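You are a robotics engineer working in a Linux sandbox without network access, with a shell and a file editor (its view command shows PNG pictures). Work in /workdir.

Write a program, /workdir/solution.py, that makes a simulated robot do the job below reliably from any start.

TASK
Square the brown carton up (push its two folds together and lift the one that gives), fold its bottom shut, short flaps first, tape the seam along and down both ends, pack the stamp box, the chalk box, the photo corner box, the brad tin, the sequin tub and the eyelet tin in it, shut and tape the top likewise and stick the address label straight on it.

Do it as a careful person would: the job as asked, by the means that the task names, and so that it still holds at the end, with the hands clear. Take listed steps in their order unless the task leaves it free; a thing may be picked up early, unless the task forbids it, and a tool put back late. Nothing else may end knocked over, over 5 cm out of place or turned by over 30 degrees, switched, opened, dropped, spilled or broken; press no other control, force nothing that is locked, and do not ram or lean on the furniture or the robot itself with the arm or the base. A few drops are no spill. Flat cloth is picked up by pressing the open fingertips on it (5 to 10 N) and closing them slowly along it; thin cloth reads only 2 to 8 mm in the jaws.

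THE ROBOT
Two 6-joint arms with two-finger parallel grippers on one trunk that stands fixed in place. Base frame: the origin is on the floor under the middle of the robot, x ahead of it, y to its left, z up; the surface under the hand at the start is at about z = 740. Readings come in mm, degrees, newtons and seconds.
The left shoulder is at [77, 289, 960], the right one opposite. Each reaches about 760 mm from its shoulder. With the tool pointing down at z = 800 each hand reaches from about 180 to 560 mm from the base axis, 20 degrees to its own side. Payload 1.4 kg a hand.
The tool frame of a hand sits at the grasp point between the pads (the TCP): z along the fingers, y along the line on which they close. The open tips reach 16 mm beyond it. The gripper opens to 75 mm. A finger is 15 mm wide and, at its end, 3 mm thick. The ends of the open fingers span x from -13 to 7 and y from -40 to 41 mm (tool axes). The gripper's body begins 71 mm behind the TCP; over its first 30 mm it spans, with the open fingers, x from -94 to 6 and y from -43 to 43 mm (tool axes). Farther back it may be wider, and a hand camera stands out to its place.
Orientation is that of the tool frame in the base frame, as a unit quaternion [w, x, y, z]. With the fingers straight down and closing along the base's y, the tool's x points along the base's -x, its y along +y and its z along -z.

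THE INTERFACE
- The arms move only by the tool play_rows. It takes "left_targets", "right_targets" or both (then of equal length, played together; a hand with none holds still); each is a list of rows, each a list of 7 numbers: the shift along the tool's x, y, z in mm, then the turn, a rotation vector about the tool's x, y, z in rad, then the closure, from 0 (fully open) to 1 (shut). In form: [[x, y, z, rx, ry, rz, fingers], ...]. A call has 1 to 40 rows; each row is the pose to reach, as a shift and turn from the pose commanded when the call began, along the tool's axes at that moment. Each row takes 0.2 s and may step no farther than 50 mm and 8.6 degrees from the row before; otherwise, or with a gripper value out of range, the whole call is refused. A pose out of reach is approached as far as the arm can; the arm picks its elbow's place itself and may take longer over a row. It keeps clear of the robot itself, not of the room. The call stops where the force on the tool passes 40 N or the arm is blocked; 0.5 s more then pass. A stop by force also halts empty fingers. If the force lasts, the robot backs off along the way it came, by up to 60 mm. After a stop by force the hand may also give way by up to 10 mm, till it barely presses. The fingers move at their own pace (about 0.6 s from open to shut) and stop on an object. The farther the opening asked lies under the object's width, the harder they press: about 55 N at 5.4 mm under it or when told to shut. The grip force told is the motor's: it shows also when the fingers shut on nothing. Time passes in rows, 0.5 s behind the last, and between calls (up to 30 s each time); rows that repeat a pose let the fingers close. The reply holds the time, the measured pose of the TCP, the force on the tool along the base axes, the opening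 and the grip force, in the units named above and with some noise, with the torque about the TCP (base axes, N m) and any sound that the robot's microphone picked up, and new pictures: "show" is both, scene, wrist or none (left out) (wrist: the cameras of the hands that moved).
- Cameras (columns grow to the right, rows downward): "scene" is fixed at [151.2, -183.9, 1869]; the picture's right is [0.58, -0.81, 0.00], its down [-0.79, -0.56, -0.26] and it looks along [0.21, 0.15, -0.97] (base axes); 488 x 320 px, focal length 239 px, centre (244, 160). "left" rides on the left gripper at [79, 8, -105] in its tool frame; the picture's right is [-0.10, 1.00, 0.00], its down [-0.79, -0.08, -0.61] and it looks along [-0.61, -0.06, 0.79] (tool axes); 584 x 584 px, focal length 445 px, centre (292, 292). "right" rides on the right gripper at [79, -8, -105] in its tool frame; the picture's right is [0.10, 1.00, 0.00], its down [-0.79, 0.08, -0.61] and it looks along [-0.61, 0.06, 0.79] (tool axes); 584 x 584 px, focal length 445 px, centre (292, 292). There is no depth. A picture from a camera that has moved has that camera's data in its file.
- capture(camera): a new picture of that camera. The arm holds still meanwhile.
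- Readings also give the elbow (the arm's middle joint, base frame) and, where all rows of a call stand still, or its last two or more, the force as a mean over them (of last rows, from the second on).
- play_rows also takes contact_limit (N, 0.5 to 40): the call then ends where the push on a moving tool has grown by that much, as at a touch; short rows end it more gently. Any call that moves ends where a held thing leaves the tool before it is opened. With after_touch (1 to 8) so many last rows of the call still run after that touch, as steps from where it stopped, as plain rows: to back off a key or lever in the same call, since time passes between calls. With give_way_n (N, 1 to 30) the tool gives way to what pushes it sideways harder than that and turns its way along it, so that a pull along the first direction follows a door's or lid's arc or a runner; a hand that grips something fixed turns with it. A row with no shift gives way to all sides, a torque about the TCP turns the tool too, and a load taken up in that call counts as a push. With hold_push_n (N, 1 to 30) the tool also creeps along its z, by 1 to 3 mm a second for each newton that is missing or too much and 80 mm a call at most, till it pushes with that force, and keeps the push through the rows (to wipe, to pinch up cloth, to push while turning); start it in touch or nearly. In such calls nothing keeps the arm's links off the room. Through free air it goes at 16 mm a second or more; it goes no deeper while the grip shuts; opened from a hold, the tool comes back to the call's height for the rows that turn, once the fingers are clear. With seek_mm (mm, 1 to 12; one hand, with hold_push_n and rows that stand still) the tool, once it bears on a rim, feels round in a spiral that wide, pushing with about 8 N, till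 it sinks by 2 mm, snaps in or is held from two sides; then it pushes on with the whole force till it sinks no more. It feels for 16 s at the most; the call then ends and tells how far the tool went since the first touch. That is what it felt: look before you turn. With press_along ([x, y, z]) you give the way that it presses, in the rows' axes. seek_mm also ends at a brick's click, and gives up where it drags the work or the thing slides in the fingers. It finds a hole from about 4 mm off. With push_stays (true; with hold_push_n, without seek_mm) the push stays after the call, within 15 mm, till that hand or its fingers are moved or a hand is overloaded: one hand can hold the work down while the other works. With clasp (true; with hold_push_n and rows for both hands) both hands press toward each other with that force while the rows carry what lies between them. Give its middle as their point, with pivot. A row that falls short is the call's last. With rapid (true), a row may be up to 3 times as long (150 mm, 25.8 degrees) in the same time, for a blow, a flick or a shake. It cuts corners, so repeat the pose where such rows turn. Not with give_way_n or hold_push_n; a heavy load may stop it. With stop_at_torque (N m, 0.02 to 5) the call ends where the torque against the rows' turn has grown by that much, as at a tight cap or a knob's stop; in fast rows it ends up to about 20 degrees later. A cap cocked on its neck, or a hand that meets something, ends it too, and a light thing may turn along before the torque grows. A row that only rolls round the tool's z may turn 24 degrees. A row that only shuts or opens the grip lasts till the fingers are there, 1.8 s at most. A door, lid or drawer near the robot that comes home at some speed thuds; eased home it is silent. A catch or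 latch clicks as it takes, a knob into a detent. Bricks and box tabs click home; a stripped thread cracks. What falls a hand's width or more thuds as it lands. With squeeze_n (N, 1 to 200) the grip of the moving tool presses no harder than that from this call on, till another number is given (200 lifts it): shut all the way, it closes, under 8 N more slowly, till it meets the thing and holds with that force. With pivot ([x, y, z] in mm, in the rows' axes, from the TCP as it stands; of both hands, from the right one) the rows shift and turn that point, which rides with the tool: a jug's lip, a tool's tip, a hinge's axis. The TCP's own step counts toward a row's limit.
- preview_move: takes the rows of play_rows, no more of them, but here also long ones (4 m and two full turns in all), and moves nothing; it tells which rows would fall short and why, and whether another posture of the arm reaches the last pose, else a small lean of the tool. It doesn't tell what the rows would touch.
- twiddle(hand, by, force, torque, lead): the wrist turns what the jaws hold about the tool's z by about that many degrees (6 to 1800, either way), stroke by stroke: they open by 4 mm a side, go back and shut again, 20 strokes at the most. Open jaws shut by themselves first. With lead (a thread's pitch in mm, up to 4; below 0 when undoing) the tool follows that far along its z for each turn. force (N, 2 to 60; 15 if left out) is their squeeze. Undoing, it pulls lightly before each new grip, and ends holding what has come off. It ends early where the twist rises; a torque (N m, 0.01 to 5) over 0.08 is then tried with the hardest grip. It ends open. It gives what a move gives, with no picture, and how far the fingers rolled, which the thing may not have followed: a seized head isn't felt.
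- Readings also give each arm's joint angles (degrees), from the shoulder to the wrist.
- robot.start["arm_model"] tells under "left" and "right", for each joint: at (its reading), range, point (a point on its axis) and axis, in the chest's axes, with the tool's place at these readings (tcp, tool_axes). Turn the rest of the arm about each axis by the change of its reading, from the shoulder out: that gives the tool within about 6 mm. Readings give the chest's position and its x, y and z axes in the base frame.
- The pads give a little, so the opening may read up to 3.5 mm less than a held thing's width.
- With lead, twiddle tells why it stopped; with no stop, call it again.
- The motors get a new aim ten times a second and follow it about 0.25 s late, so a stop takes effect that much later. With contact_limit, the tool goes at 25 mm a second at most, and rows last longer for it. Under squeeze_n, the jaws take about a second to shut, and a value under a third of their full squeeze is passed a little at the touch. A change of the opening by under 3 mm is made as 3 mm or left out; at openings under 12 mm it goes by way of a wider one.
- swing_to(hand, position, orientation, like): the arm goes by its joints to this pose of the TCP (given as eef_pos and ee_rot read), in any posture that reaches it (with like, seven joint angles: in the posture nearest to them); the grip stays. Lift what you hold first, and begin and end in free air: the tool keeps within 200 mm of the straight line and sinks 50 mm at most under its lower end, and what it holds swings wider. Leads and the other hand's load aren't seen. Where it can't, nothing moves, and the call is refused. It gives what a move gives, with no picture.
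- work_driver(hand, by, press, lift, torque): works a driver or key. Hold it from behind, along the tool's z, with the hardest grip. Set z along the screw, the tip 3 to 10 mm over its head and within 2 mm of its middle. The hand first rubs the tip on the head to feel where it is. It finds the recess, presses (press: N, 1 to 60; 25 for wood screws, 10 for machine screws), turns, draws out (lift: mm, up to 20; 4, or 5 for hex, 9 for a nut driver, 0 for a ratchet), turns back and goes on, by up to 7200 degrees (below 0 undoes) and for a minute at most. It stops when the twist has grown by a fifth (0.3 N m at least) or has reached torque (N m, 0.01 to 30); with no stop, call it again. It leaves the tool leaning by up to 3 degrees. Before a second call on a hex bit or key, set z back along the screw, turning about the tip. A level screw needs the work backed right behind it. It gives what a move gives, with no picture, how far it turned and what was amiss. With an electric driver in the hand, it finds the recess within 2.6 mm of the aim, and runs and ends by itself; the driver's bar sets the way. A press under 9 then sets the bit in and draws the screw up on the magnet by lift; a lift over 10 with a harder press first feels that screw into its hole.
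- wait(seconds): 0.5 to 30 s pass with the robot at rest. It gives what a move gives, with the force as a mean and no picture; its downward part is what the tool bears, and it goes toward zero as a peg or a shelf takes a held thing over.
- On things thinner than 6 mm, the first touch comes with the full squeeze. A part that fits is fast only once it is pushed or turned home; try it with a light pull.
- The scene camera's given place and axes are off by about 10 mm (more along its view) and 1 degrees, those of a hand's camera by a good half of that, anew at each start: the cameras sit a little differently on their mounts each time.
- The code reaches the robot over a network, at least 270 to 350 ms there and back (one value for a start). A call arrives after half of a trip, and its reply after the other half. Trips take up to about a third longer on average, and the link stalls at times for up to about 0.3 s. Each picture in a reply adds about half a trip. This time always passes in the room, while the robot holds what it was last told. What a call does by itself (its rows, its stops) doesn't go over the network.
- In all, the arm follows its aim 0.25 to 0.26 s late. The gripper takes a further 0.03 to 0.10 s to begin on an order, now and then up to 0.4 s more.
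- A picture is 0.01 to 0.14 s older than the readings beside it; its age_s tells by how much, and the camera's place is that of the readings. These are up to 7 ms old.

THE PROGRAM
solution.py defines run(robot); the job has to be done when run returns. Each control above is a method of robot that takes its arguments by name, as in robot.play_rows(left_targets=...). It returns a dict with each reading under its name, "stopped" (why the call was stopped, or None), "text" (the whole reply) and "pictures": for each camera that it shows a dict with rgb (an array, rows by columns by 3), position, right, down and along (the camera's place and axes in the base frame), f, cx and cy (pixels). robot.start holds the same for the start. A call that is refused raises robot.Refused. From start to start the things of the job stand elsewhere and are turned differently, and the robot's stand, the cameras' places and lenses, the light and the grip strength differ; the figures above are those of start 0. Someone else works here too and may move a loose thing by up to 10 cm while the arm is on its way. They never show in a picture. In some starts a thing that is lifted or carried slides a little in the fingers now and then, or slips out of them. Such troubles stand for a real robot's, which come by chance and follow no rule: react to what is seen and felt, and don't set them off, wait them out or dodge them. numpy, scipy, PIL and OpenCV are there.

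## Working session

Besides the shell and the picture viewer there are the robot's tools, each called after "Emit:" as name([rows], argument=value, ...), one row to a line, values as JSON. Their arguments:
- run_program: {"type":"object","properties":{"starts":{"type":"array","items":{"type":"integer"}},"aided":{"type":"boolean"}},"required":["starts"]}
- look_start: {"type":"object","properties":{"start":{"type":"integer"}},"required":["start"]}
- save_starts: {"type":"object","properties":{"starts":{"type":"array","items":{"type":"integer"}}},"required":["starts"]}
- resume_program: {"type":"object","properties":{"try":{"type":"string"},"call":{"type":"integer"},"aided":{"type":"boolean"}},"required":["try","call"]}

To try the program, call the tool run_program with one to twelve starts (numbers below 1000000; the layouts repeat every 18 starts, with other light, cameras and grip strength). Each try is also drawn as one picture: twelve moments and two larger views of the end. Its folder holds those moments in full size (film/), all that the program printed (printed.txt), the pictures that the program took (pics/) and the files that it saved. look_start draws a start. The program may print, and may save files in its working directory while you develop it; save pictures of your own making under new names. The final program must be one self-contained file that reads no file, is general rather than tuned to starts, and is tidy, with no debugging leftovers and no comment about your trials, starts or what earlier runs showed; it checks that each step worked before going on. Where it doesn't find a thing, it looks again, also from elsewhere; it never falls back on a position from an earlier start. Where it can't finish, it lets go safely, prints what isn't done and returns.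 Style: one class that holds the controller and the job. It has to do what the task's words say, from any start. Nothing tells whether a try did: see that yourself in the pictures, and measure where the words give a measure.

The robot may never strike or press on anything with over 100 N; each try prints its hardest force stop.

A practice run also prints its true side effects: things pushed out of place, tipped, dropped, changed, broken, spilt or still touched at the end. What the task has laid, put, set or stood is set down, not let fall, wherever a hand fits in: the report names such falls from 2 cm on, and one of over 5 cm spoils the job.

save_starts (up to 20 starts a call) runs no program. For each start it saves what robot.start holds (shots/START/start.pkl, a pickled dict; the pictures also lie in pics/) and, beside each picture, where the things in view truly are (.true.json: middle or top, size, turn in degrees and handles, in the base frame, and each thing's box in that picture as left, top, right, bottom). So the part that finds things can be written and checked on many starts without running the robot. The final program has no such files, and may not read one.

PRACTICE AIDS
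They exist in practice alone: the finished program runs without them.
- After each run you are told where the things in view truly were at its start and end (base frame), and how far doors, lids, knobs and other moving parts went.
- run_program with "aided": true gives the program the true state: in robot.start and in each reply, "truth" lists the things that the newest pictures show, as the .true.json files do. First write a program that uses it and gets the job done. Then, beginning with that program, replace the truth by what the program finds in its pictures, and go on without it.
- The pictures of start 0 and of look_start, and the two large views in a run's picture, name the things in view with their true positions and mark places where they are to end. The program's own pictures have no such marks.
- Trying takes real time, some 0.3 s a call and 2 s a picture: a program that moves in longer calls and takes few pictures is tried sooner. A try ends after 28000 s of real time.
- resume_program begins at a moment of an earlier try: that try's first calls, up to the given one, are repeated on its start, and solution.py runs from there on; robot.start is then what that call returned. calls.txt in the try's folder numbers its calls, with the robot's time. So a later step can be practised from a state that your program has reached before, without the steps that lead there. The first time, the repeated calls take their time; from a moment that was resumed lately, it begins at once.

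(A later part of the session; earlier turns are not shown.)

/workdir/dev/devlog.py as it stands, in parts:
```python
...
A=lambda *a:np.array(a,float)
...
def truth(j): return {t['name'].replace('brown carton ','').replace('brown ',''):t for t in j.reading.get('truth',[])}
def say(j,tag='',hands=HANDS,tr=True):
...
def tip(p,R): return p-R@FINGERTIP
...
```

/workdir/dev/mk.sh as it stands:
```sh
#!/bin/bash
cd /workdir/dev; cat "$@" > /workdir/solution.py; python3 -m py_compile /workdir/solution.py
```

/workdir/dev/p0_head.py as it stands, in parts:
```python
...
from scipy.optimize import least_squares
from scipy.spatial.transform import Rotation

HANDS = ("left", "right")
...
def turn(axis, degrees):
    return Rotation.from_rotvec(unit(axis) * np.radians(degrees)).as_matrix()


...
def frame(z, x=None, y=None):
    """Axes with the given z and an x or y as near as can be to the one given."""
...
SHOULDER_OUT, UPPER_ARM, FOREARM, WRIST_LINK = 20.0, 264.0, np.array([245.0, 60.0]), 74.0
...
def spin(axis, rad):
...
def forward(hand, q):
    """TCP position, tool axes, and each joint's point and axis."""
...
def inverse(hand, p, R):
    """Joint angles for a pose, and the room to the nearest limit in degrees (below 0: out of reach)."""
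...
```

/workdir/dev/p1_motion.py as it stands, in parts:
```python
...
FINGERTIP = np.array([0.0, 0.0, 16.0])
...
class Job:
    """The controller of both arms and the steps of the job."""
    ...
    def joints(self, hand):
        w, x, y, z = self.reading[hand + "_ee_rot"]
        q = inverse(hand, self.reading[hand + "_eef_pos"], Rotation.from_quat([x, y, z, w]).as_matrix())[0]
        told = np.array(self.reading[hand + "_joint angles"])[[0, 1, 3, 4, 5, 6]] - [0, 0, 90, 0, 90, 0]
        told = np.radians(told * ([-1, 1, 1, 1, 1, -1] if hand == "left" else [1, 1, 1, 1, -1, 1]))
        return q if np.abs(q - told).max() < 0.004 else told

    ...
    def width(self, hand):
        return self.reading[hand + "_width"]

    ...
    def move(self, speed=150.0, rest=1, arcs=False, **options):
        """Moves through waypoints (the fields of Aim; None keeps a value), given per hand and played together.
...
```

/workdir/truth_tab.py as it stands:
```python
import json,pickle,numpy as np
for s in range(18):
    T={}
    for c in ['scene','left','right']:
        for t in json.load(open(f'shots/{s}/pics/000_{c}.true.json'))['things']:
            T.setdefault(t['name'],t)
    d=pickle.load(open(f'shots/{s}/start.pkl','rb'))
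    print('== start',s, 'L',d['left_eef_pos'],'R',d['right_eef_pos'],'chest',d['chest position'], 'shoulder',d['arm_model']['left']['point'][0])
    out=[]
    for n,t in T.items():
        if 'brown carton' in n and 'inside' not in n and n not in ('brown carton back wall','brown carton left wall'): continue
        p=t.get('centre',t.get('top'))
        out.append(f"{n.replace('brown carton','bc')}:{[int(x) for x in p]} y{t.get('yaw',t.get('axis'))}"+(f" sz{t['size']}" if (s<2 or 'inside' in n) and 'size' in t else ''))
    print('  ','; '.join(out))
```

```bash
cd /workdir; cat runs/024_start10/calls.txt | cut -c1-150 | tail -8; ls runs/024_start10 runs/024_start10/pics runs/024_start10/film; cat dev/e10.py; cat dev/k1.py; cat dev/e7.py; python3 truth_tab.py | head -80
```

```text
18 50.6 s play_rows
19 54.0 s play_rows
20 55.8 s play_rows
21 59.1 s play_rows
22 61.4 s play_rows
23 63.7 s play_rows
24 65.7 s play_rows
25 70.7 s play_rows
runs/024_start10:
calls.txt
film
film.png
log.pkl
pics
printed.txt
solution.py
states.pkl

runs/024_start10/film:
00_31s.png
01_33s.png
02_40s.png
03_43s.png
04_49s.png
05_54s.png
06_59s.png
07_61s.png
08_64s.png
09_66s.png
10_71s.png
11_71s.png

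runs/024_start10/pics:
018_scene.json
018_scene.png
023_scene.json
023_scene.png
024_scene.json
024_scene.png
026_scene.json
026_scene.png
028_scene.json
028_scene.png
029_scene.json
029_scene.png
030_scene.json
030_scene.png
031_scene.json
031_scene.png
032_scene.json
032_scene.png
def experiment(j):
    xl=418;yl=252;yh=32
    def rp(th,F,dn=0):
        R=down(0,min(25,th/3.),np.clip((th-90)*.6,0,30));t=np.radians(th)
        p=A(xl,yh-140*np.cos(t),745+140*np.sin(t))+6*A(0,-np.sin(t),-np.cos(t))
        return (tip(p,R),R,1,F*A(0,np.sin(t),np.cos(t))-dn*Z)
    R=down(0,0,-56);R2=down(0,0,-35)
    j.move(left=[(tip(A(xl,yl+15,752),R),R,1,NO_PUSH),(tip(A(xl,yl+60,765),R),R),(tip(A(xl,yl+160,850),R2),R2)],speed=60,show='scene');say(j,'left away')
    for th in(132,143):
        j.move(right=[rp(th,2,1)],speed=50,show='scene');say(j,str(th))
    j.move(right=[rp(t,0) for t in(130,115,100,85,72)],speed=50,show='scene');say(j,'released')
exec(open('p0_head.py').read())
np.set_printoptions(precision=1,suppress=True,linewidth=170)
def gunpose(beta,psi):
    s=turn(Z,beta)@X;c,sn=np.cos(np.radians(psi)),np.sin(np.radians(psi))
    gx=c*s+sn*Z;gy=sn*s-c*Z
    return np.column_stack([gx,gy,np.cross(gx,gy)]),s
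def rooms(hand,tau,flip,beta,c,top,psis,L=215):
    G=down(180*flip,0)
    G=turn(-Y,tau)@G
    out=[]
    for (ds,dz),psi in zip([(-125,-50),(-125,10),(-80,12),(0,12),(110,12),(125,-50),(135,-60)],psis):
        Rg,s=gunpose(beta,psi)
        p=np.array([c[0],c[1],top+dz])+ds*s-Rg@np.array([L,-30,0])
        q,r=inverse(hand,p,Rg@G);out.append(r)
    return np.array(out)
if __name__=='__main__':
  psis=[-85,-95,-120,-135,-150,-160,-130]
  for hand,flip in(('left',0),('left',1),('right',0),('right',1)):
    res=[]
    for tau in(-30,0,20,35,50,65):
        best=[]
        for beta in range(-180,180,15):
            for c in[(x,y) for x in(320,400,480) for y in(-80,0,80)]:
                r=min(rooms(hand,tau,flip,beta,c,top,psis).min() for top in(850,922))
                best.append((round(r,1),beta,c))
        best.sort(reverse=True);print(hand,flip,tau,best[:4])
def gs(j,tag):
    g=truth(j).get('red tape gun');say(j,tag,['left'],False)
    if g:print('     gun',g['centre'],g['yaw'],g['tilt'],g['handles'],g['foot_top_z'],'gripF',j.reading['left_grasp_force'],'M',j.reading['left_moment'])
def experiment(j):
    cal10(j)
    R=down(0)
    j.go('left',A(400,305,930),down(0,10),0,show='both',arcs=True);gs(j,'above')
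    j.go('left',A(345,305,850),R,0.2,show='both');gs(j,'above')
    j.go('left',A(345,305,762),speed=80);j.go('left',grip=1,rest=5,show='both');gs(j,'grip')
    j.load['left']=(3.5,A(-100,15,-5))
    j.go('left',A(345,305,800),speed=60,rest=3,show='both');gs(j,'lift')
    j.go('left',A(330,400,800),down(90),speed=100,rest=3,show='both');gs(j,'turned')
    j.load['left']=(0,A(-100,15,-5))
    j.go('left',A(330,400,762),speed=60,rest=1);j.go('left',grip=0.1,rest=4);j.go('left',A(330,400,850),show='both');gs(j,'parked')
    g=truth(j)['red tape gun'];h=A(*g['handles'][0]);gx=turn(Z,g['yaw'])@X
    p=h+gx*25
    j.go('left',A(p[0],p[1],850),down(g['yaw']-180),arcs=True,show='both');gs(j,'flipped')
    j.go('left',A(p[0],p[1],760),speed=80);j.go('left',grip=1,rest=5,show='both');gs(j,'grip')
    j.load['left']=(3.5,A(70,-15,-5))
    j.go('left',A(p[0],p[1],900),speed=100,rest=3,show='both');gs(j,'lift')
    R=frame(X,x=-Z+0.6*-Y)
    j.move(left=[(A(400,200,1080),R)],right=[(A(300,-150,1000),down(75,70))],arcs=True,rest=3,show='both');gs(j,'upright')
== start 0 L [315.3, 107.9, 982.9] R [305.4, -134.4, 954.1] chest [-0.1, -0.0, 960.0] shoulder [60.0, 300.0, -40.9]
   stamp box:[253, -226, 755] y-111.0 sz[78.0, 46.0, 30.0]; bc inside:[291, 99, 825] y-78.0 sz[208.0, 148.0]; chalk box:[398, -221, 751] y-35.0 sz[72.0, 50.0, 22.0]; photo corner box:[530, -193, 758] y-120.0 sz[62.0, 40.0, 34.0]; brad tin:[317, -395, 752] y94.0 sz[52.0, 52.0, 24.0]; sequin tub:[615, -235, 759] y104.0 sz[44.0, 44.0, 38.0]; eyelet tin:[593, 504, 755] y-25.0 sz[48.0, 48.0, 30.0]; address label:[485, -379, 815] y-60.0 sz[76.0, 114.0, 0.0]; bc back wall:[369, -47, 753] y[-0.98, -0.21, 0.0]; bc left wall:[329, 138, 750] y[-0.98, -0.21, 0.0]
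== start 1 L [273.4, 25.6, 956.1] R [338.8, -302.3, 953.3] chest [0.1, -0.0, 960.0] shoulder [60.0, 300.0, -40.9]
   stamp box:[219, -313, 755] y95.0 sz[78.0, 46.0, 30.0]; bc inside:[280, 70, 825] y-90.0 sz[208.0, 148.0]; chalk box:[358, -280, 751] y-110.0 sz[72.0, 50.0, 22.0]; photo corner box:[498, -302, 757] y98.0 sz[62.0, 40.0, 34.0]; brad tin:[348, -384, 752] y-78.0 sz[52.0, 52.0, 24.0]; sequin tub:[362, -471, 759] y23.0 sz[44.0, 44.0, 38.0]; eyelet tin:[542, 438, 755] y54.0 sz[48.0, 48.0, 30.0]; address label:[445, -408, 815] y-90.0 sz[76.0, 114.0, 0.0]; bc left wall:[325, 100, 750] y[-1.0, 0.0, 0.0]; bc back wall:[325, -90, 753] y[-1.0, 0.0, 0.0]; label feeder:[471, -408, 777] y-90.0 sz[120.0, 118.0, 75.0]
== start 2 L [274.9, 27.0, 955.8] R [306.9, -247.9, 1023.0] chest [-0.0, 0.1, 960.0] shoulder [60.0, 300.0, -40.9]
   bc inside:[269, 35, 825] y-100.0 sz[208.0, 148.0]; chalk box:[492, -150, 752] y15.0; photo corner box:[266, -284, 757] y-134.0; brad tin:[214, -496, 752] y18.0; sequin tub:[471, -332, 759] y52.0; eyelet tin:[498, 423, 755] y-52.0; address label:[412, -466, 815] y-69.0; bc left wall:[318, 57, 750] y[-0.98, 0.18, 0.0]; bc back wall:[284, -130, 753] y[-0.98, 0.18, 0.0]
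== start 3 L [272.0, 37.6, 983.3] R [344.4, -257.8, 954.0] chest [0.0, 0.1, 960.0] shoulder [60.0, 300.0, -40.9]
   stamp box:[389, -346, 755] y-177.0; bc inside:[250, 106, 825] y-80.0 sz[208.0, 148.0]; chalk box:[588, -211, 751] y-75.0; photo corner box:[292, -281, 757] y-161.0; brad tin:[242, -440, 752] y110.0; sequin tub:[332, -457, 759] y123.0; eyelet tin:[638, 382, 755] y112.0; address label:[489, -401, 815] y-88.0; bc back wall:[321, -44, 753] y[-0.99, -0.17, 0.0]; bc left wall:[289, 144, 750] y[-0.99, -0.17, 0.0]
== start 4 L [310.5, 126.4, 996.0] R [312.3, -115.5, 954.9] chest [0.2, -0.0, 960.0] shoulder [60.0, 300.0, -40.9]
   stamp box:[368, -372, 755] y-114.0; bc inside:[386, 121, 825] y-91.0 sz[208.0, 148.0]; chalk box:[536, -197, 751] y-91.0; photo corner box:[649, 14, 758] y-108.0; brad tin:[497, -379, 752] y-57.0; sequin tub:[464, -174, 759] y63.0; eyelet tin:[569, 547, 755] y162.0; address label:[600, -330, 815] y-92.0; bc back wall:[427, -40, 753] y[-1.0, 0.03, 0.0]; bc left wall:[431, 150, 750] y[-1.0, 0.03, 0.0]
== start 5 L [289.2, 413.5, 951.5] R [222.3, -502.5, 951.1] chest [0.0, -0.1, 959.9] shoulder [60.0, 300.0, -40.9]
   stamp box:[375, -326, 755] y76.0; bc inside:[342, 30, 825] y-101.0 sz[208.0, 148.0]; chalk box:[336, -433, 751] y-77.0; photo corner box:[589, 1, 758] y-76.0; brad tin:[458, -380, 752] y-150.0; sequin tub:[598, -255, 760] y132.0; eyelet tin:[671, 257, 755] y134.0; address label:[618, -450, 815] y-94.0; red tape gun:[421, 232, 769] y1.0; bc left wall:[391, 51, 750] y[-0.98, 0.19, 0.0]; bc back wall:[355, -135, 753] y[-0.98, 0.19, 0.0]
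== start 6 L [258.5, 92.6, 994.9] R [321.5, -233.0, 980.6] chest [-0.1, 0.1, 960.0] shoulder [60.0, 300.0, -40.9]
   stamp box:[370, -229, 755] y179.0; bc inside:[366, 109, 825] y-80.0 sz[208.0, 148.0]; chalk box:[332, -416, 751] y-32.0; photo corner box:[531, -206, 758] y-72.0; brad tin:[527, -468, 752] y127.0; sequin tub:[438, -360, 759] y22.0; eyelet tin:[667, 333, 755] y-106.0; address label:[597, -345, 815] y-79.0; bc left wall:[405, 146, 750] y[-0.98, -0.17, 0.0]; bc back wall:[438, -41, 753] y[-0.98, -0.17, 0.0]
== start 7 L [306.4, 129.0, 1001.8] R [312.9, -112.7, 955.1] chest [-0.1, 0.1, 960.0] shoulder [60.0, 300.0, -40.9]
   stamp box:[370, -193, 755] y-103.0; bc inside:[424, 126, 825] y-74.0 sz[208.0, 148.0]; chalk box:[536, -210, 751] y43.0; photo corner box:[683, -207, 757] y166.0; brad tin:[350, -332, 752] y-103.0; sequin tub:[492, -299, 759] y-82.0; eyelet tin:[712, 353, 755] y77.0; address label:[647, -326, 815] y-109.0; bc left wall:[458, 168, 750] y[-0.96, -0.28, 0.0]; bc back wall:[512, -15, 753] y[-0.96, -0.28, 0.0]
== start 8 L [309.4, 117.5, 954.4] R [322.4, -232.4, 1003.8] chest [-0.1, -0.1, 959.8] shoulder [60.0, 300.0, -40.9]
   stamp box:[333, -220, 755] y-19.0; bc inside:[457, 100, 825] y-106.0 sz[208.0, 148.0]; chalk box:[406, -310, 751] y7.0; photo corner box:[498, -488, 757] y-173.0; brad tin:[406, -416, 752] y-1.0; sequin tub:[533, -311, 759] y54.0; eyelet tin:[691, 493, 755] y92.0; address label:[709, -276, 815] y-106.0; bc left wall:[508, 116, 750] y[-0.96, 0.28, 0.0]; bc back wall:[454, -66, 753] y[-0.96, 0.28, 0.0]
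== start 9 L [268.7, 37.7, 955.3] R [320.3, -234.9, 993.4] chest [-0.2, 0.1, 960.1] shoulder [60.0, 300.0, -40.9]
   stamp box:[277, -289, 755] y-93.0; bc inside:[310, 31, 825] y-52.0 sz[208.0, 148.0]; chalk box:[353, -326, 751] y-87.0; photo corner box:[440, -252, 758] y46.0; brad tin:[441, -333, 752] y94.0; sequin tub:[425, -429, 759] y6.0; eyelet tin:[541, 438, 755] y102.0; address label:[553, -318, 815] y-107.0; bc left wall:[327, 82, 750] y[-0.79, -0.62, 0.0]; bc back wall:[444, -67, 753] y[-0.79, -0.62, 0.0]
== start 10 L [312.5, 124.8, 953.7] R [299.2, -144.1, 1004.1] chest [0.2, 0.1, 960.1] shoulder [60.0, 300.0, -40.9]
   stamp box:[292, -210, 756] y-115.0; bc inside:[380, 120, 825] y-90.0 sz[208.0, 148.0]; chalk box:[455, -221, 752] y52.0; photo corner box:[447, -447, 757] y-46.0; brad tin:[598, -246, 752] y-57.0; sequin tub:[318, -399, 759] y-71.0; eyelet tin:[584, 459, 755] y-74.0; address label:[545, -358, 815] y-90.0; bc left wall:[425, 150, 750] y[-1.0, 0.0, 0.0]; bc back wall:[425, -40, 753] y[-1.0, 0.0, 0.0]
== start 11 L [275.8, 17.7, 981.6] R [285.9, -274.6, 1023.0] chest [-0.1, 0.1, 959.8] shoulder [60.0, 300.0, -40.9]
   stamp box:[255, -267, 756] y-34.0; bc inside:[401, 47, 825] y-90.0 sz[208.0, 148.0]; chalk box:[400, -475, 751] y-94.0; photo corner box:[284, -368, 757] y-89.0; brad tin:[267, -501, 752] y26.0; sequin tub:[385, -295, 759] y-32.0; eyelet tin:[542, 408, 755] y28.0; address label:[486, -343, 815] y-85.0; bc left wall:[445, 77, 750] y[-1.0, 0.0, 0.0]; bc back wall:[446, -113, 753] y[-1.0, 0.0, 0.0]
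== start 12 L [314.0, 114.3, 954.4] R [307.6, -122.0, 977.1] chest [0.0, -0.0, 960.1] shoulder [60.0, 300.0, -40.9]
   stamp box:[353, -275, 755] y127.0; bc inside:[491, 105, 825] y-117.0 sz[208.0, 148.0]; chalk box:[351, -366, 751] y-7.0; photo corner box:[447, -244, 757] y-142.0; brad tin:[480, -356, 752] y-13.0; sequin tub:[553, -240, 759] y161.0; eyelet tin:[670, 567, 755] y40.0; address label:[653, -304, 815] y-78.0; bc back wall:[460, -58, 753] y[-0.89, 0.45, 0.0]; bc left wall:[545, 112, 750] y[-0.89, 0.45, 0.0]
== start 13 L [352.3, 180.3, 954.3] R [250.6, -102.4, 1012.1] chest [0.2, 0.2, 960.1] shoulder [60.0, 300.0, -40.9]
   stamp box:[331, -165, 756] y-69.0; bc inside:[380, 170, 825] y-90.0 sz[208.0, 148.0]; chalk box:[490, -179, 751] y-44.0; photo corner box:[358, -383, 757] y-137.0; brad tin:[370, -288, 752] y91.0; sequin tub:[595, -206, 759] y71.0; eyelet tin:[623, 488, 755] y-158.0; address label:[545, -308, 815] y-90.0; bc left wall:[425, 200, 750] y[-1.0, 0.0, 0.0]; bc back wall:[425, 10, 753] y[-1.0, 0.0, 0.0]
== start 14 L [307.3, 139.6, 954.1] R [290.1, -164.4, 1022.7] chest [0.0, 0.1, 960.0] shoulder [60.0, 300.0, -40.9]
   stamp box:[444, -289, 755] y-103.0; bc inside:[446, 130, 825] y-101.0 sz[208.0, 148.0]; chalk box:[474, -189, 752] y-35.0; photo corner box:[580, -195, 758] y-158.0; sequin tub:[525, -338, 759] y179.0; eyelet tin:[693, 461, 755] y10.0; address label:[610, -375, 815] y-91.0; bc left wall:[496, 151, 750] y[-0.98, 0.19, 0.0]; bc back wall:[460, -36, 753] y[-0.98, 0.19, 0.0]
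== start 15 L [274.1, 30.1, 956.1] R [295.1, -264.1, 953.1] chest [0.0, 0.2, 960.1] shoulder [60.0, 300.0, -40.9]
   stamp box:[415, -396, 755] y-94.0; bc inside:[429, 29, 825] y-79.0 sz[208.0, 148.0]; chalk box:[637, -282, 751] y91.0; photo corner box:[495, -282, 757] y-118.0; brad tin:[481, -530, 752] y-146.0; sequin tub:[560, -465, 759] y-102.0; eyelet tin:[629, 436, 755] y-117.0; address label:[685, -430, 815] y-74.0; bc left wall:[467, 67, 750] y[-0.98, -0.19, 0.0]; bc back wall:[502, -120, 753] y[-0.98, -0.19, 0.0]
== start 16 L [267.9, 61.9, 954.7] R [230.9, -489.5, 951.9] chest [0.1, 0.0, 960.0] shoulder [60.0, 300.0, -40.9]
   stamp box:[303, -273, 755] y-13.0; bc inside:[398, 67, 825] y-98.0 sz[208.0, 148.0]; chalk box:[409, -263, 752] y91.0; photo corner box:[631, -279, 757] y-57.0; brad tin:[383, -420, 752] y-87.0; sequin tub:[600, -182, 760] y-162.0; eyelet tin:[598, 393, 755] y-142.0; address label:[504, -451, 815] y-124.0; bc left wall:[447, 90, 750] y[-0.99, 0.15, 0.0]; bc back wall:[419, -98, 753] y[-0.99, 0.15, 0.0]
== start 17 L [265.7, 52.2, 956.3] R [313.0, -245.0, 1008.9] chest [-0.1, -0.0, 960.0] shoulder [60.0, 300.0, -40.9]
   stamp box:[215, -266, 755] y18.0; bc inside:[280, 70, 825] y-90.0 sz[208.0, 148.0]; chalk box:[278, -507, 751] y-77.0; photo corner box:[487, 21, 758] y83.0; brad tin:[326, -375, 752] y-107.0; sequin tub:[413, -235, 760] y-68.0; eyelet tin:[517, 445, 755] y-70.0; address label:[445, -408, 815] y-90.0; bc left wall:[325, 100, 750] y[-1.0, 0.0, 0.0]; bc back wall:[325, -90, 753] y[-1.0, 0.0, 0.0]
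```

View /workdir/start0/pics/000_scene.png

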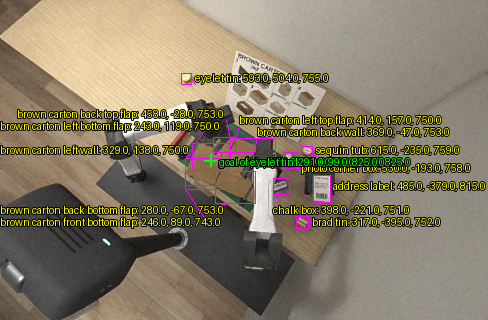

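```bash
cd /workdir; python3 - <<'E'
import pickle
d=pickle.load(open('runs/024_start10/log.pkl','rb'))
r=d['log'][-1][2]
for t in r['truth']:print(t)
E
python3 -c "
from PIL import Image
im=Image.open('/workdir/runs/024_start10/film/11_71s.png');print(im.size)"
```

```text
{'name': 'brown carton', 'centre': [421.0, 15.0, 743.0], 'size': [220.0, 101.0, 4.0], 'yaw': -89.0, 'tilt': 0, 'foot_top_z': [741.0, 745.0]}
{'name': 'stamp box', 'centre': [292.0, -210.0, 756.0], 'size': [78.0, 46.0, 30.0], 'yaw': -115.0, 'tilt': 1, 'foot_top_z': [740.0, 772.0]}
{'name': 'chalk box', 'centre': [455.0, -221.0, 752.0], 'size': [72.0, 50.0, 22.0], 'yaw': 52.0, 'tilt': 1, 'foot_top_z': [740.0, 764.0]}
{'name': 'brad tin', 'centre': [598.0, -246.0, 752.0], 'size': [52.0, 52.0, 24.0], 'yaw': -57.0, 'tilt': 0, 'foot_top_z': [740.0, 764.0]}
{'name': 'sequin tub', 'centre': [318.0, -399.0, 759.0], 'size': [44.0, 44.0, 38.0], 'yaw': -71.0, 'tilt': 0, 'foot_top_z': [740.0, 778.0]}
{'name': 'eyelet tin', 'centre': [592.0, 478.0, 755.0], 'size': [48.0, 48.0, 30.0], 'yaw': -83.0, 'tilt': 0, 'foot_top_z': [740.0, 770.0]}
{'name': 'brown carton right wall', 'centre': [422.0, -100.0, 825.0], 'moves': 'turns', 'axis': [-1.0, -0.01, 0.0], 'pivot': [422.0, -95.0, 745.0], 'now': 88.1, 'shut_open': [90.0, 0.0]}
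{'name': 'brown carton back wall', 'centre': [421.0, 10.0, 907.0], 'moves': 'turns', 'axis': [-1.0, -0.01, 0.0], 'pivot': [422.0, -100.0, 905.0], 'now': 91.9, 'shut_open': [90.0, 0.0]}
{'name': 'brown carton right bottom flap', 'centre': [335.0, -101.0, 825.0], 'handles': [[302.0, -100.0, 799.0]], 'moves': 'turns', 'axis': [0.0, 0.03, -1.0], 'pivot': [375.0, -100.0, 825.0], 'now': 0.0, 'shut_open': [90.0, 0.0]}
{'name': 'brown carton back bottom flap', 'centre': [330.0, 9.0, 907.0], 'handles': [[298.0, -28.0, 907.0]], 'moves': 'turns', 'axis': [0.01, -1.0, 0.0], 'pivot': [370.0, 9.0, 907.0], 'now': 0.0, 'shut_open': [90.0, 0.0]}
{'name': 'brown carton back top flap', 'centre': [512.0, 11.0, 907.0], 'handles': [[544.0, 11.0, 907.0]], 'moves': 'turns', 'axis': [-0.01, 1.0, 0.0], 'pivot': [472.0, 10.0, 907.0], 'now': 0.0, 'shut_open': [90.0, 0.0]}
{'name': 'brown carton left wall', 'centre': [420.0, 124.0, 825.0], 'moves': 'turns', 'axis': [-1.0, -0.01, 0.0], 'pivot': [420.0, 120.0, 905.0], 'now': 88.1, 'shut_open': [90.0, 0.0]}
{'name': 'brown carton left bottom flap', 'centre': [332.0, 123.0, 825.0], 'handles': [[300.0, 122.0, 851.0]], 'moves': 'turns', 'axis': [0.0, -0.03, 1.0], 'pivot': [373.0, 123.0, 825.0], 'now': 0.0, 'shut_open': [90.0, 0.0]}
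{'name': 'brown carton left top flap', 'centre': [507.0, 124.0, 825.0], 'handles': [[539.0, 124.0, 825.0]], 'moves': 'turns', 'axis': [0.0, 0.03, -1.0], 'pivot': [466.0, 125.0, 825.0], 'now': 1.2, 'shut_open': [90.0, 0.0]}
{'name': 'brown carton front bottom flap', 'centre': [329.0, 14.0, 743.0], 'handles': [[297.0, 49.0, 743.0]], 'moves': 'turns', 'axis': [-0.01, 1.0, 0.0], 'pivot': [370.0, 14.0, 743.0], 'now': 0.1, 'shut_open': [90.0, 0.0]}
{'name': 'brown carton front top flap', 'centre': [512.0, 16.0, 743.0], 'handles': [[544.0, 16.0, 743.0]], 'moves': 'turns', 'axis': [0.01, -1.0, 0.0], 'pivot': [471.0, 15.0, 743.0], 'now': 0.1, 'shut_open': [90.0, 0.0]}
(640, 400)
```

View /workdir/runs/024_start10/film/11_71s.png

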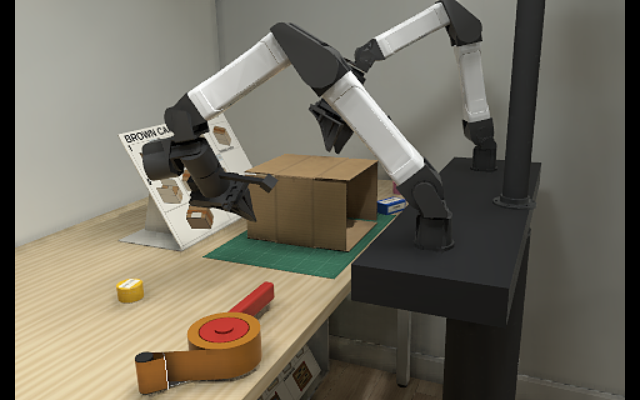

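```bash
cd /workdir/dev; cat > k2.py <<'E'
exec(open('p0_head.py').read())
np.set_printoptions(precision=0,suppress=True,linewidth=190)
def cloud(g=60):
    P=[]
    for s in(-1,1):
        for x,z,t in[(5,16,2),(-7,16,2),(-20,0,5),(-40,-20,10),(-60,-38,17),(5,-55,25),(-95,-55,25)]:P.append((x,s*(g/2+t),z))
        for x in(-95,6):
            for z in(-60,-85):P.append((x,s*(43+22*g/75),z))
        for z in(-107,-129):P.append((97,s*19,z))
    for a in np.radians(np.arange(0,360,45)):
        for z in(-85,-195):P.append((-44+32*np.cos(a),32*np.sin(a),z))
    return np.array(P,float)
def clasp(hand,gam,phi,flip):
    s=1 if hand=='left' else -1
    z=np.array([np.sin(np.radians(gam)),-s*np.cos(np.radians(gam)),0])
    return turn(Y,phi)@frame(z,y=flip*s*Z)
if __name__=='__main__':
  for gam in(15,25,35):
    for flip in(1,-1):
      for xc,yc,z in[(330,0,850),(410,0,850),(410,0,930),(480,0,850),(410,100,850),(410,-100,850)]:
        o=[];lo=[]
        for phi in(-45,0,22,45,68,90,112,135):
            R=clasp('left',gam,phi,flip);p=np.array([xc,yc+114,z])-16*R[:,2]
            o.append(inverse('left',p,R)[1]);lo.append((cloud()@R.T+p)[:,2].min()-z)
        print(gam,flip,'camx %.1f'%clasp('left',gam,0,flip)[0,0],(xc,yc,z),np.array(o),np.array(lo) if xc==330 else '')
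E
python3 k2.py
```

```text
15 1 camx 1.0 (330, 0, 850) [-82. -56. -24.   9.  16.  14.  12.  11.] [-126.  -61.  -51.  -57.  -64.  -62.  -64.  -57.]
15 1 camx 1.0 (410, 0, 850) [-64. -29.   2.  16.  15.  13.  12.   7.] 
15 1 camx 1.0 (410, 0, 930) [-59. -11.  17.  16.  15.  13.  12.  -6.] 
15 1 camx 1.0 (480, 0, 850) [-49. -13.  16.  16.  14.  13.  12. -17.] 
15 1 camx 1.0 (410, 100, 850) [-65. -10. -59. -42. -26. -13.  -7. -24.] 
15 1 camx 1.0 (410, -100, 850) [-43. -23.  -4.  20.  28.  22.  16.  10.] 
15 -1 camx -1.0 (330, 0, 850) [-75. -28.   1.  13.  13.  13.  13.  13.] [-106.  -61.  -83.  -94.  -90.  -73.  -90.  -94.]
15 -1 camx -1.0 (410, 0, 850) [-56.  -9.  13.  13.  13.  13.  13.  13.] 
15 -1 camx -1.0 (410, 0, 930) [-47.   4.  13.  13.  13.  13.  13.   5.] 
15 -1 camx -1.0 (480, 0, 850) [-40.   5.  13.  13.  13.  13.  13.   1.] 
15 -1 camx -1.0 (410, 100, 850) [-78. -29.   4.  10.  15.  13.   2.  -9.] 
15 -1 camx -1.0 (410, -100, 850) [-31.  -6.   7.   4.  -8. -19. -31. -43.] 
25 1 camx 0.9 (330, 0, 850) [-85. -66. -31.   6.  20.  24.  21.  18.] [-134.  -61.  -46.  -39.  -40.  -36.  -40.  -39.]
25 1 camx 0.9 (410, 0, 850) [-68. -37.  -1.  24.  27.  24.  21.  -0.] 
25 1 camx 0.9 (410, 0, 930) [-64. -16.  17.  29.  27.  24.  18. -13.] 
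25 1 camx 0.9 (480, 0, 850) [-53. -18.  14.  28.  26.  24.  17. -29.] 
25 1 camx 0.9 (410, 100, 850) [-96. -35.   4.  -2.   1.   6.   2. -22.] 
25 1 camx 0.9 (410, -100, 850) [-51. -27.  -1.  30.  39.  31.  23.  15.] 
25 -1 camx -0.9 (330, 0, 850) [-81. -38.  -5.  20.  23.  23.  23.  23.] [-119.  -61.  -76.  -81.  -73.  -56.  -73.  -81.]
25 -1 camx -0.9 (410, 0, 850) [-61. -17.  14.  23.  23.  23.  23.  10.] 
25 -1 camx -0.9 (410, 0, 930) [-54.  -1.  23.  23.  23.  23.  23.  -1.] 
25 -1 camx -0.9 (480, 0, 850) [-46.  -2.  23.  23.  23.  23.  23.  -7.] 
25 -1 camx -0.9 (410, 100, 850) [-90. -13.   9.  15.  22.  27.   9.  -9.] 
25 -1 camx -0.9 (410, -100, 850) [-43. -13.   7.   8.  -0.  -7. -11. -10.] 
35 1 camx 0.8 (330, 0, 850) [-87. -74. -35.   4.  21.  35.  30.  12.] [-140.  -61.  -42.  -26.  -16.   -9.  -16.  -26.]
35 1 camx 0.8 (410, 0, 850) [-70. -42.  -3.  22.  39.  34.  28.  -7.] 
35 1 camx 0.8 (410, 0, 930) [-68. -20.  14.  29.  39.  34.  12. -22.] 
35 1 camx 0.8 (480, 0, 850) [-56. -23.  13.  39.  37.  34.  11. -30.] 
35 1 camx 0.8 (410, 100, 850) [-88. -44.  13.  16.  15.  17.   6. -23.] 
35 1 camx 0.8 (410, -100, 850) [-55. -28.   2.  30.  45.  40.  31.  12.] 
35 -1 camx -0.8 (330, 0, 850) [-85. -48. -12.  14.  24.  24.  24.  19.] [-128.  -61.  -69.  -67.  -55.  -37.  -55.  -67.]
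35 -1 camx -0.8 (410, 0, 850) [-66. -24.   9.  25.  25.  25.  25.   4.] 
35 -1 camx -0.8 (410, 0, 930) [-60.  -7.  26.  25.  25.  25.  18.  -8.] 
35 -1 camx -0.8 (480, 0, 850) [-51.  -8.  23.  26.  25.  25.  18. -16.] 
35 -1 camx -0.8 (410, 100, 850) [-83. -21.  18.  24.  30.  34.  12. -10.] 
35 -1 camx -0.8 (410, -100, 850) [-52. -19.   6.  10.   3.  -1.  -2.   2.] 
```

```bash
cd /workdir/dev; cat > x0.py <<'E'
def boxpose(j):
    "centre and u axis from truth"
    T=truth(j);c=T['carton'];f=A(*c['centre'])
    if 'back wall' in T:
        b=A(*T['back wall']['centre']);ctr=(f+b)/2
    elif 'left wall' in T and 'right wall' in T:ctr=(A(*T['left wall']['centre'])+A(*T['right wall']['centre']))/2
    else:ctr=None
    return ctr,c['yaw'],c['tilt']
def clasp_axes(hand,phi,gam=25):
    s=1 if hand=='left' else -1
    z=A(np.sin(np.radians(gam)),-s*np.cos(np.radians(gam)),0)
    return turn(Y,phi)@frame(z,y=s*Z)
def flip(j,c0,yaw0,c1,yaw1,size0,size1,off,sense=1,F=7,half=114):
    "size = (half extent along x, half height) before; off = contact offset (x,z)"
    phi0=30 if sense>0 else 120
    def aims(a,c,yaw,out,F):
        Rz=turn(Z,yaw);o={}
        for h,s in(('left',1),('right',-1)):
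            R=Rz@clasp_axes(h,phi0+sense*a)
            p=c+Rz@(turn(Y,sense*a)@A(off[0],0,off[1])+A(0,s*(half+out),0))
            o[h]=(tip(p,R),R,0.2,-s*F*Rz[:,1])
        return o
    def way(*L,**k):j.move(**{h:[a[h] for a in L] for h in HANDS},**k)
    for h in HANDS:j.contact[h]=FINGERTIP
    way(aims(0,c0+A(0,0,90),yaw0,45,0),arcs=True,speed=200)
    way(aims(0,c0,yaw0,30,0),aims(0,c0,yaw0,6,0),speed=100)
    way(aims(0,c0,yaw0,-1,F),speed=40,show='scene');say(j,'clasped')
    L=[]
    for a in(0,15,30,45,60,75,90):
        r=np.radians(a);c=c0+(c1-c0)*a/90;c[2]=741+size0*np.cos(r)+size1*np.sin(r)+25
        L.append(aims(a,c,yaw0+(yaw1-yaw0)*a/90,-1,F))
    way(*L,speed=100,show='scene');say(j,'turned')
    way(aims(90,c1-2*Z,yaw1,-1,F),speed=40,show='scene');say(j,'down')
    way(aims(90,c1,yaw1,4,0),speed=40)
    way(aims(90,c1,yaw1,25,0),aims(90,c1+A(0,0,100),yaw1,50,0),speed=100,show='scene');say(j,'free')
E
cat > e11.py <<'E'
def experiment(j):
    flip(j,A(421,12,825),1,A(410,30,872),0,84,131,(0,15))
    print(boxpose(j))
E
./mk.sh p0_head.py p1_motion.py devlog.py x0.py e11.py
```

```text
(no output)
```

Emit:
resume_program(try="024_start10", call=25, aided=true)

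```text
start 10: the program ran to its end; ended at 92 s after 6 calls; force stops 0; side effects: none; picture: runs/025_start10/film.png
truly, at the start (base frame, mm): brown carton middle [425.0, 120.0, 743.0], turned -90.0 degrees; stamp box middle [292.0, -210.0, 756.0], turned -115.0 degrees; brown carton inside top [380.0, 120.0, 825.0], turned -90.0 degrees; chalk box middle [455.0, -221.0, 752.0], turned 52.0 degrees; photo corner box middle [447.0, -447.0, 757.0], turned -46.0 degrees; brad tin middle [598.0, -246.0, 752.0], turned -57.0 degrees; sequin tub middle [318.0, -399.0, 759.0], turned -71.0 degrees; eyelet tin middle [584.0, 459.0, 755.0], turned -74.0 degrees; address label middle [545.0, -358.0, 815.0], turned -90.0 degrees; brown carton left bottom flap middle [338.0, 150.0, 750.0], turned to 0.0 degrees (shut 90.0, open 0.0); brown carton front bottom flap middle [334.0, 120.0, 743.0], turned to 0.0 degrees (shut 90.0, open 0.0); brown carton left wall middle [425.0, 150.0, 750.0], turned to 2.0 degrees (shut 90.0, open 0.0); brown carton back bottom flap middle [334.0, -40.0, 753.0], turned to 0.0 degrees (shut 90.0, open 0.0); brown carton back wall middle [425.0, -40.0, 753.0], turned to 178.0 degrees (shut 90.0, open 0.0); brown carton left top flap middle [512.0, 150.0, 750.0], turned to 0.0 degrees (shut 90.0, open 0.0); brown carton front top flap middle [516.0, 120.0, 743.0], turned to 0.0 degrees (shut 90.0, open 0.0)
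truly, at the end (base frame, mm): brown carton middle [428.0, 61.0, 743.0], turned -91.0 degrees; stamp box middle [292.0, -210.0, 756.0], turned -115.0 degrees; brown carton inside top [383.0, 61.0, 825.0], turned -91.0 degrees; eyelet tin middle [592.0, 478.0, 755.0], turned -83.0 degrees; address label middle [545.0, -358.0, 815.0], turned -90.0 degrees; brown carton back wall middle [427.0, -65.0, 846.0], turned to 141.9 degrees (shut 90.0, open 0.0); brown carton right wall middle [426.0, -114.0, 793.0], turned to 38.1 degrees (shut 90.0, open 0.0); brown carton left wall middle [428.0, 109.0, 796.0], turned to 38.1 degrees (shut 90.0, open 0.0); brown carton back top flap middle [518.0, -66.0, 846.0], turned to 0.0 degrees (shut 90.0, open 0.0); brown carton back bottom flap middle [335.0, -64.0, 846.0], turned to -0.1 degrees (shut 90.0, open 0.0); brown carton right bottom flap middle [339.0, -112.0, 794.0], turned to 1.3 degrees (shut 90.0, open 0.0); brown carton left top flap middle [516.0, 107.0, 795.0], turned to 1.1 degrees (shut 90.0, open 0.0); brown carton left bottom flap middle [341.0, 110.0, 796.0], turned to 0.0 degrees (shut 90.0, open 0.0); brown carton front top flap middle [519.0, 60.0, 743.0], turned to 0.1 degrees (shut 90.0, open 0.0); brown carton front bottom flap middle [337.0, 62.0, 743.0], turned to 0.1 degrees (shut 90.0, open 0.0); label feeder middle [571.0, -358.0, 777.0], turned -90.0 degrees
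truly, parts that move: brown carton left bottom flap turns from 90 (shut) to 0 (open) degrees: 0 at the start, 0 to 0 on the way, 0 at the end; brown carton front bottom flap turns from 90 (shut) to 0 (open) degrees: 0 at the start, 0 to 0.1 on the way, 0.1 at the end; brown carton left wall turns from 90 (shut) to 0 (open) degrees: 2 at the start, 2 to 135 on the way, 38.1 at the end; brown carton back bottom flap turns from 90 (shut) to 0 (open) degrees: 0 at the start, -0.1 to 0 on the way, -0.1 at the end; brown carton back wall turns from 90 (shut) to 0 (open) degrees: 178 at the start, 45 to 178 on the way, 141.9 at the end; brown carton left top flap turns from 90 (shut) to 0 (open) degrees: 0 at the start, 0 to 3.8 on the way, 1.1 at the end; brown carton front top flap turns from 90 (shut) to 0 (open) degrees: 0 at the start, 0 to 0.1 on the way, 0.1 at the end; brown carton back top flap turns from 90 (shut) to 0 (open) degrees: 0 at the start, 0 to 0 on the way, 0 at the end
state 1.0 /workdir/runs/024_start10/states.pkl
[3 clasped] t=81 | l p[400. 124. 844.] e[-13.1 -15.4   0.2] er4.2 F[-2.  2.  6.] w60 | r p[ 410. -101.  848.] e[-7.5 14.8  4.4] er4.3 F[-2. -2.  4.] w60
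      bB:-0 bT:0 bW:157 fB:0 fT:0 lB:0 lT:1 lW:23 rB:1 carton[428.0, 61.0, 746.0] y-91.0 t2
[4 turned] t=88 | l p[428. 136. 913.] e[  0.1 -21.2  10.5] er4.3 F[-12.  -4.   0.] w60 | r p[425. -78. 913.] e[-3.3 19.1 10.5] er4.3 F[-10.   4.   0.] w60
      bB:-0 bT:0 bW:142 fB:0 fT:0 lB:0 lT:1 lW:38 rB:1 carton[428.0, 61.0, 743.0] y-91.0 t0
[5 down] t=90 | l p[428. 136. 887.] e[ -0.1 -21.3  10.9] er4.3 F[ 1. -1.  4.] w60 | r p[424. -79. 887.] e[-4.5 19.  11.1] er4.3 F[-1.  1.  3.] w60
      bB:-0 bT:0 bW:142 fB:0 fT:0 lB:0 lT:1 lW:38 rB:1 carton[428.0, 61.0, 743.0] y-91.0 t0
,30,872),0,84,131,(0,15))
    ~~~~^^^^^^^^^^^^^^^^^^^^^^^^^^^^^^^^^^^^^^^^^^^^^^^^^
  File "solution.py", line 383, in flip
    way(aims(90,c1,yaw1,25,0),aims(90,c1+A(0,0,100),yaw1,50,0),speed=100,show='scene');say(j,'free')
    ~~~^^^^^^^^^^^^^^^^^^^^^^^^^^^^^^^^^^^^^^^^^^^^^^^^^^^^^^^^^^^^^^^^^^^^^^^^^^^^^^^
  File "solution.py", line 371, in way
    def way(*L,**k):j.move(**{h:[a[h] for a in L] for h in HANDS},**k)
                    ~~~~~~^^^^^^^^^^^^^^^^^^^^^^^^^^^^^^^^^^^^^^^^^^^^
  File "solution.py", line 277, in move
    return self.play({hand: path + path[-1:] * rest for hand, path in paths.items()}, **options)
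           ~~~~~~~~~^^^^^^^^^^^^^^^^^^^^^^^^^^^^^^^^^^^^^^^^^^^^^^^^^^^^^^^^^^^^^^^^^^^^^^^^^^^^
  File "solution.py", line 195, in play
    raise Trouble(f"the {hand} hand cannot reach {np.round(aim.p)}")
<run_path>.Trouble: the left hand cannot reach [428. 184. 878.]
```

View /workdir/runs/025_start10/film.png

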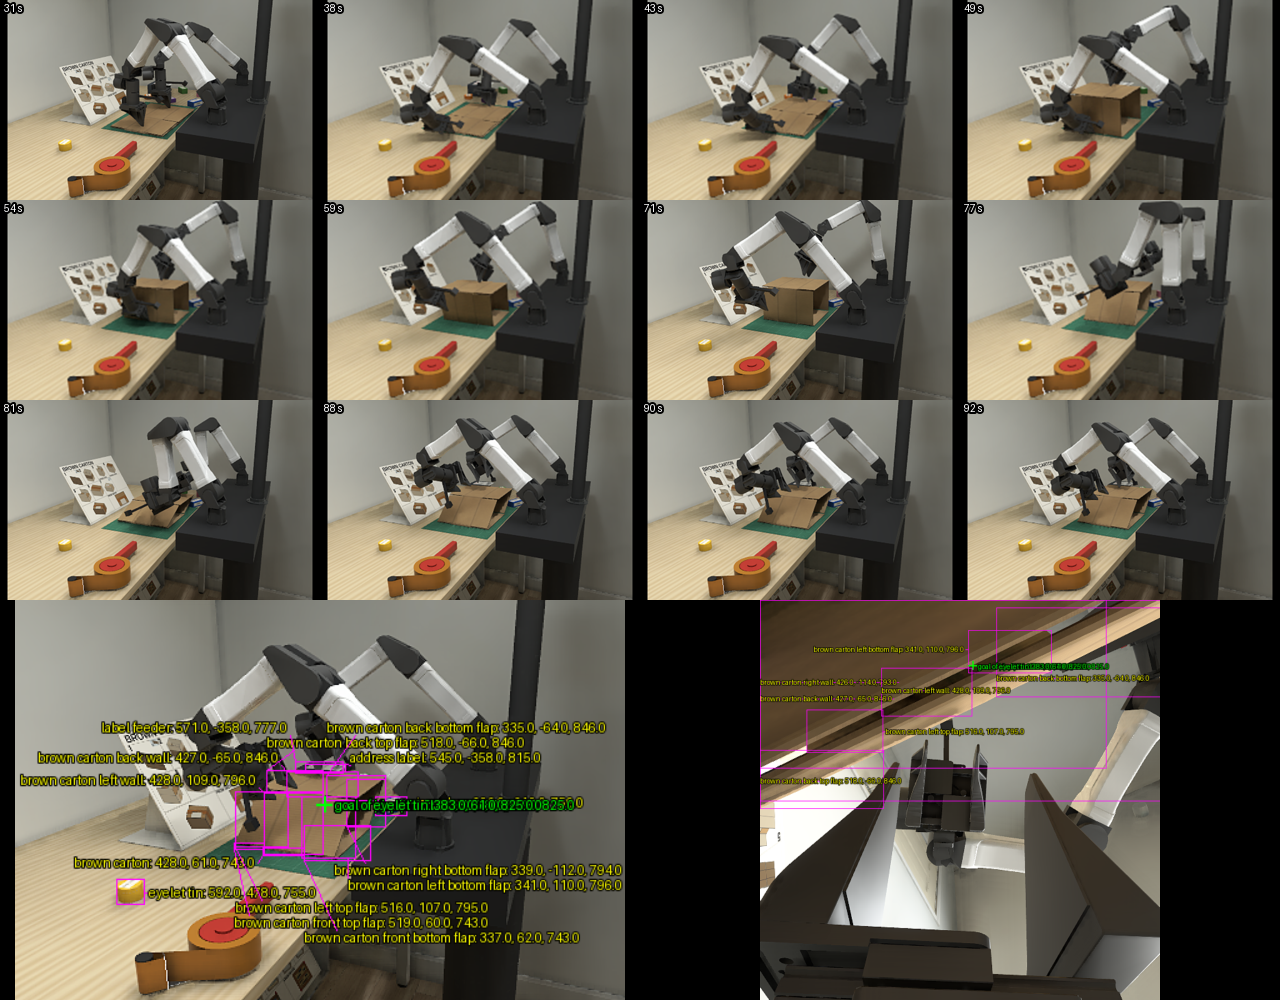

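```bash
cd /workdir/dev; cat > p0b_space.py <<'E'


# A solid that the arms keep clear of: its middle, its axes and half of its size along them.
Block = namedtuple("Block", "centre axes half")
ROBOT_BLOCKS = [Block(np.array([0.0, 0, 860]), np.eye(3), np.array([155.0, 420, 32])),
                Block(np.array([0.0, 0, 1300]), np.eye(3), np.array([45.0, 45, 500]))]


def hand_balls(grip):
    """The gripper as balls (x, y, z, radius) in the tool frame."""
    gap, body = 37.5 * (1 - grip), 27 + 22 * (1 - grip)
    balls = [(x, side * (gap + out), z, r) for side in (-1, 1) for x, out, z, r in
             [(-1, 1, 10, 6), (-6, 2, -3, 10), (-5, 4, -22, 10), (-27, 4, -24, 11),
              (-7, 8, -42, 13), (-32, 8, -42, 13), (-56, 9, -49, 13)]]
    balls += [(x, y, -72, 18) for x in (-10, -45, -80) for y in (-body, -body / 3, body / 3, body)]
    balls += [(-44, 0, z, 31) for z in (-105, -135, -166)] + [(x, 0, -121, 9) for x in (5, 25, 45, 65)]
    return np.array(balls + [(86, 8, -118, 15), (86, -8, -118, 15)], float)


def arm_balls(hand, q, tool_balls):
    """Balls in the base frame that stand for an arm and what its tool carries."""
    p, R, points, axes = forward(hand, q)
    _, shoulder, elbow, bend, wrist, _ = points
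    over = wrist + 62 * axes[4]
    knee = elbow + FOREARM[1] * spin(2, q[0]) @ spin(1, q[1] + q[2])[:, 2]
    centres = [wrist + 35 * axes[4], over, (over + bend) / 2]
    centres += [knee + part * (bend - knee) for part in np.linspace(0, 1, 7)]
    centres += [shoulder + part * (elbow - shoulder) for part in (0.4, 0.6, 0.8, 1.0)]
    return np.vstack([np.c_[p + tool_balls[:, :3] @ R.T, tool_balls[:, 3]], np.c_[centres, np.full(14, 35.0)]])


def gap_to_blocks(balls, blocks):
    """The least distance between the balls and the blocks; below 0 where they overlap."""
    least = np.inf
    for block in blocks:
        out = np.abs((balls[:, :3] - block.centre) @ block.axes) - block.half
        distance = np.linalg.norm(np.maximum(out, 0), axis=1) + np.minimum(out.max(axis=1), 0)
        least = min(least, (distance - balls[:, 3]).min())
    return least


def gap_between(a, b):
    return (cdist(a[:, :3], b[:, :3]) - a[:, 3:] - b[:, 3]).min()
E
sed -i 's/^from scipy.spatial.transform import Rotation/from scipy.spatial.distance import cdist\nfrom scipy.spatial.transform import Rotation/' p0_head.py
cat > an6.py <<'E'
import pickle,sys
exec(open('p0_head.py').read());exec(open('p0b_space.py').read());exec(open('p1_motion.py').read())
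log=pickle.load(open('/workdir/runs/025_start10/log.pkl','rb'))['log']
log2=pickle.load(open('/workdir/runs/024_start10/log.pkl','rb'))['log']
class Rb:pass
out=[]
def draw(r,cam,sc):
    rb=Rb();rb.start=r;j=Job(rb);P=r['pictures'][cam];im=cv2.resize(np.ascontiguousarray(P['rgb'][:,:,::-1]),None,fx=sc,fy=sc,interpolation=cv2.INTER_CUBIC)
    for h in HANDS:
        if h==cam:continue
        for b in arm_balls(h,j.joints(h),hand_balls(1-j.width(h)/75)):
            d=b[:3]-P['position'];z=d@P['along']
            if z>30:cv2.circle(im,(int(sc*(P['cx']+P['f']*(d@P['right'])/z)),int(sc*(P['cy']+P['f']*(d@P['down'])/z))),int(sc*P['f']*b[3]/z),(0,255,0),1)
    return im
for n,k,r in log:print(n,list(r.get('pictures',{})))
a=draw(log[3][2],'scene',3);b=draw(log[5][2],'scene',3)
cv2.imwrite('/workdir/v/a.png',np.vstack([a[200:750,300:1300],b[200:750,300:1300]]))
E
python3 an6.py
```

```text
start ['scene']
play_rows []
play_rows []
play_rows ['scene']
play_rows ['scene']
play_rows ['scene']
play_rows []
```

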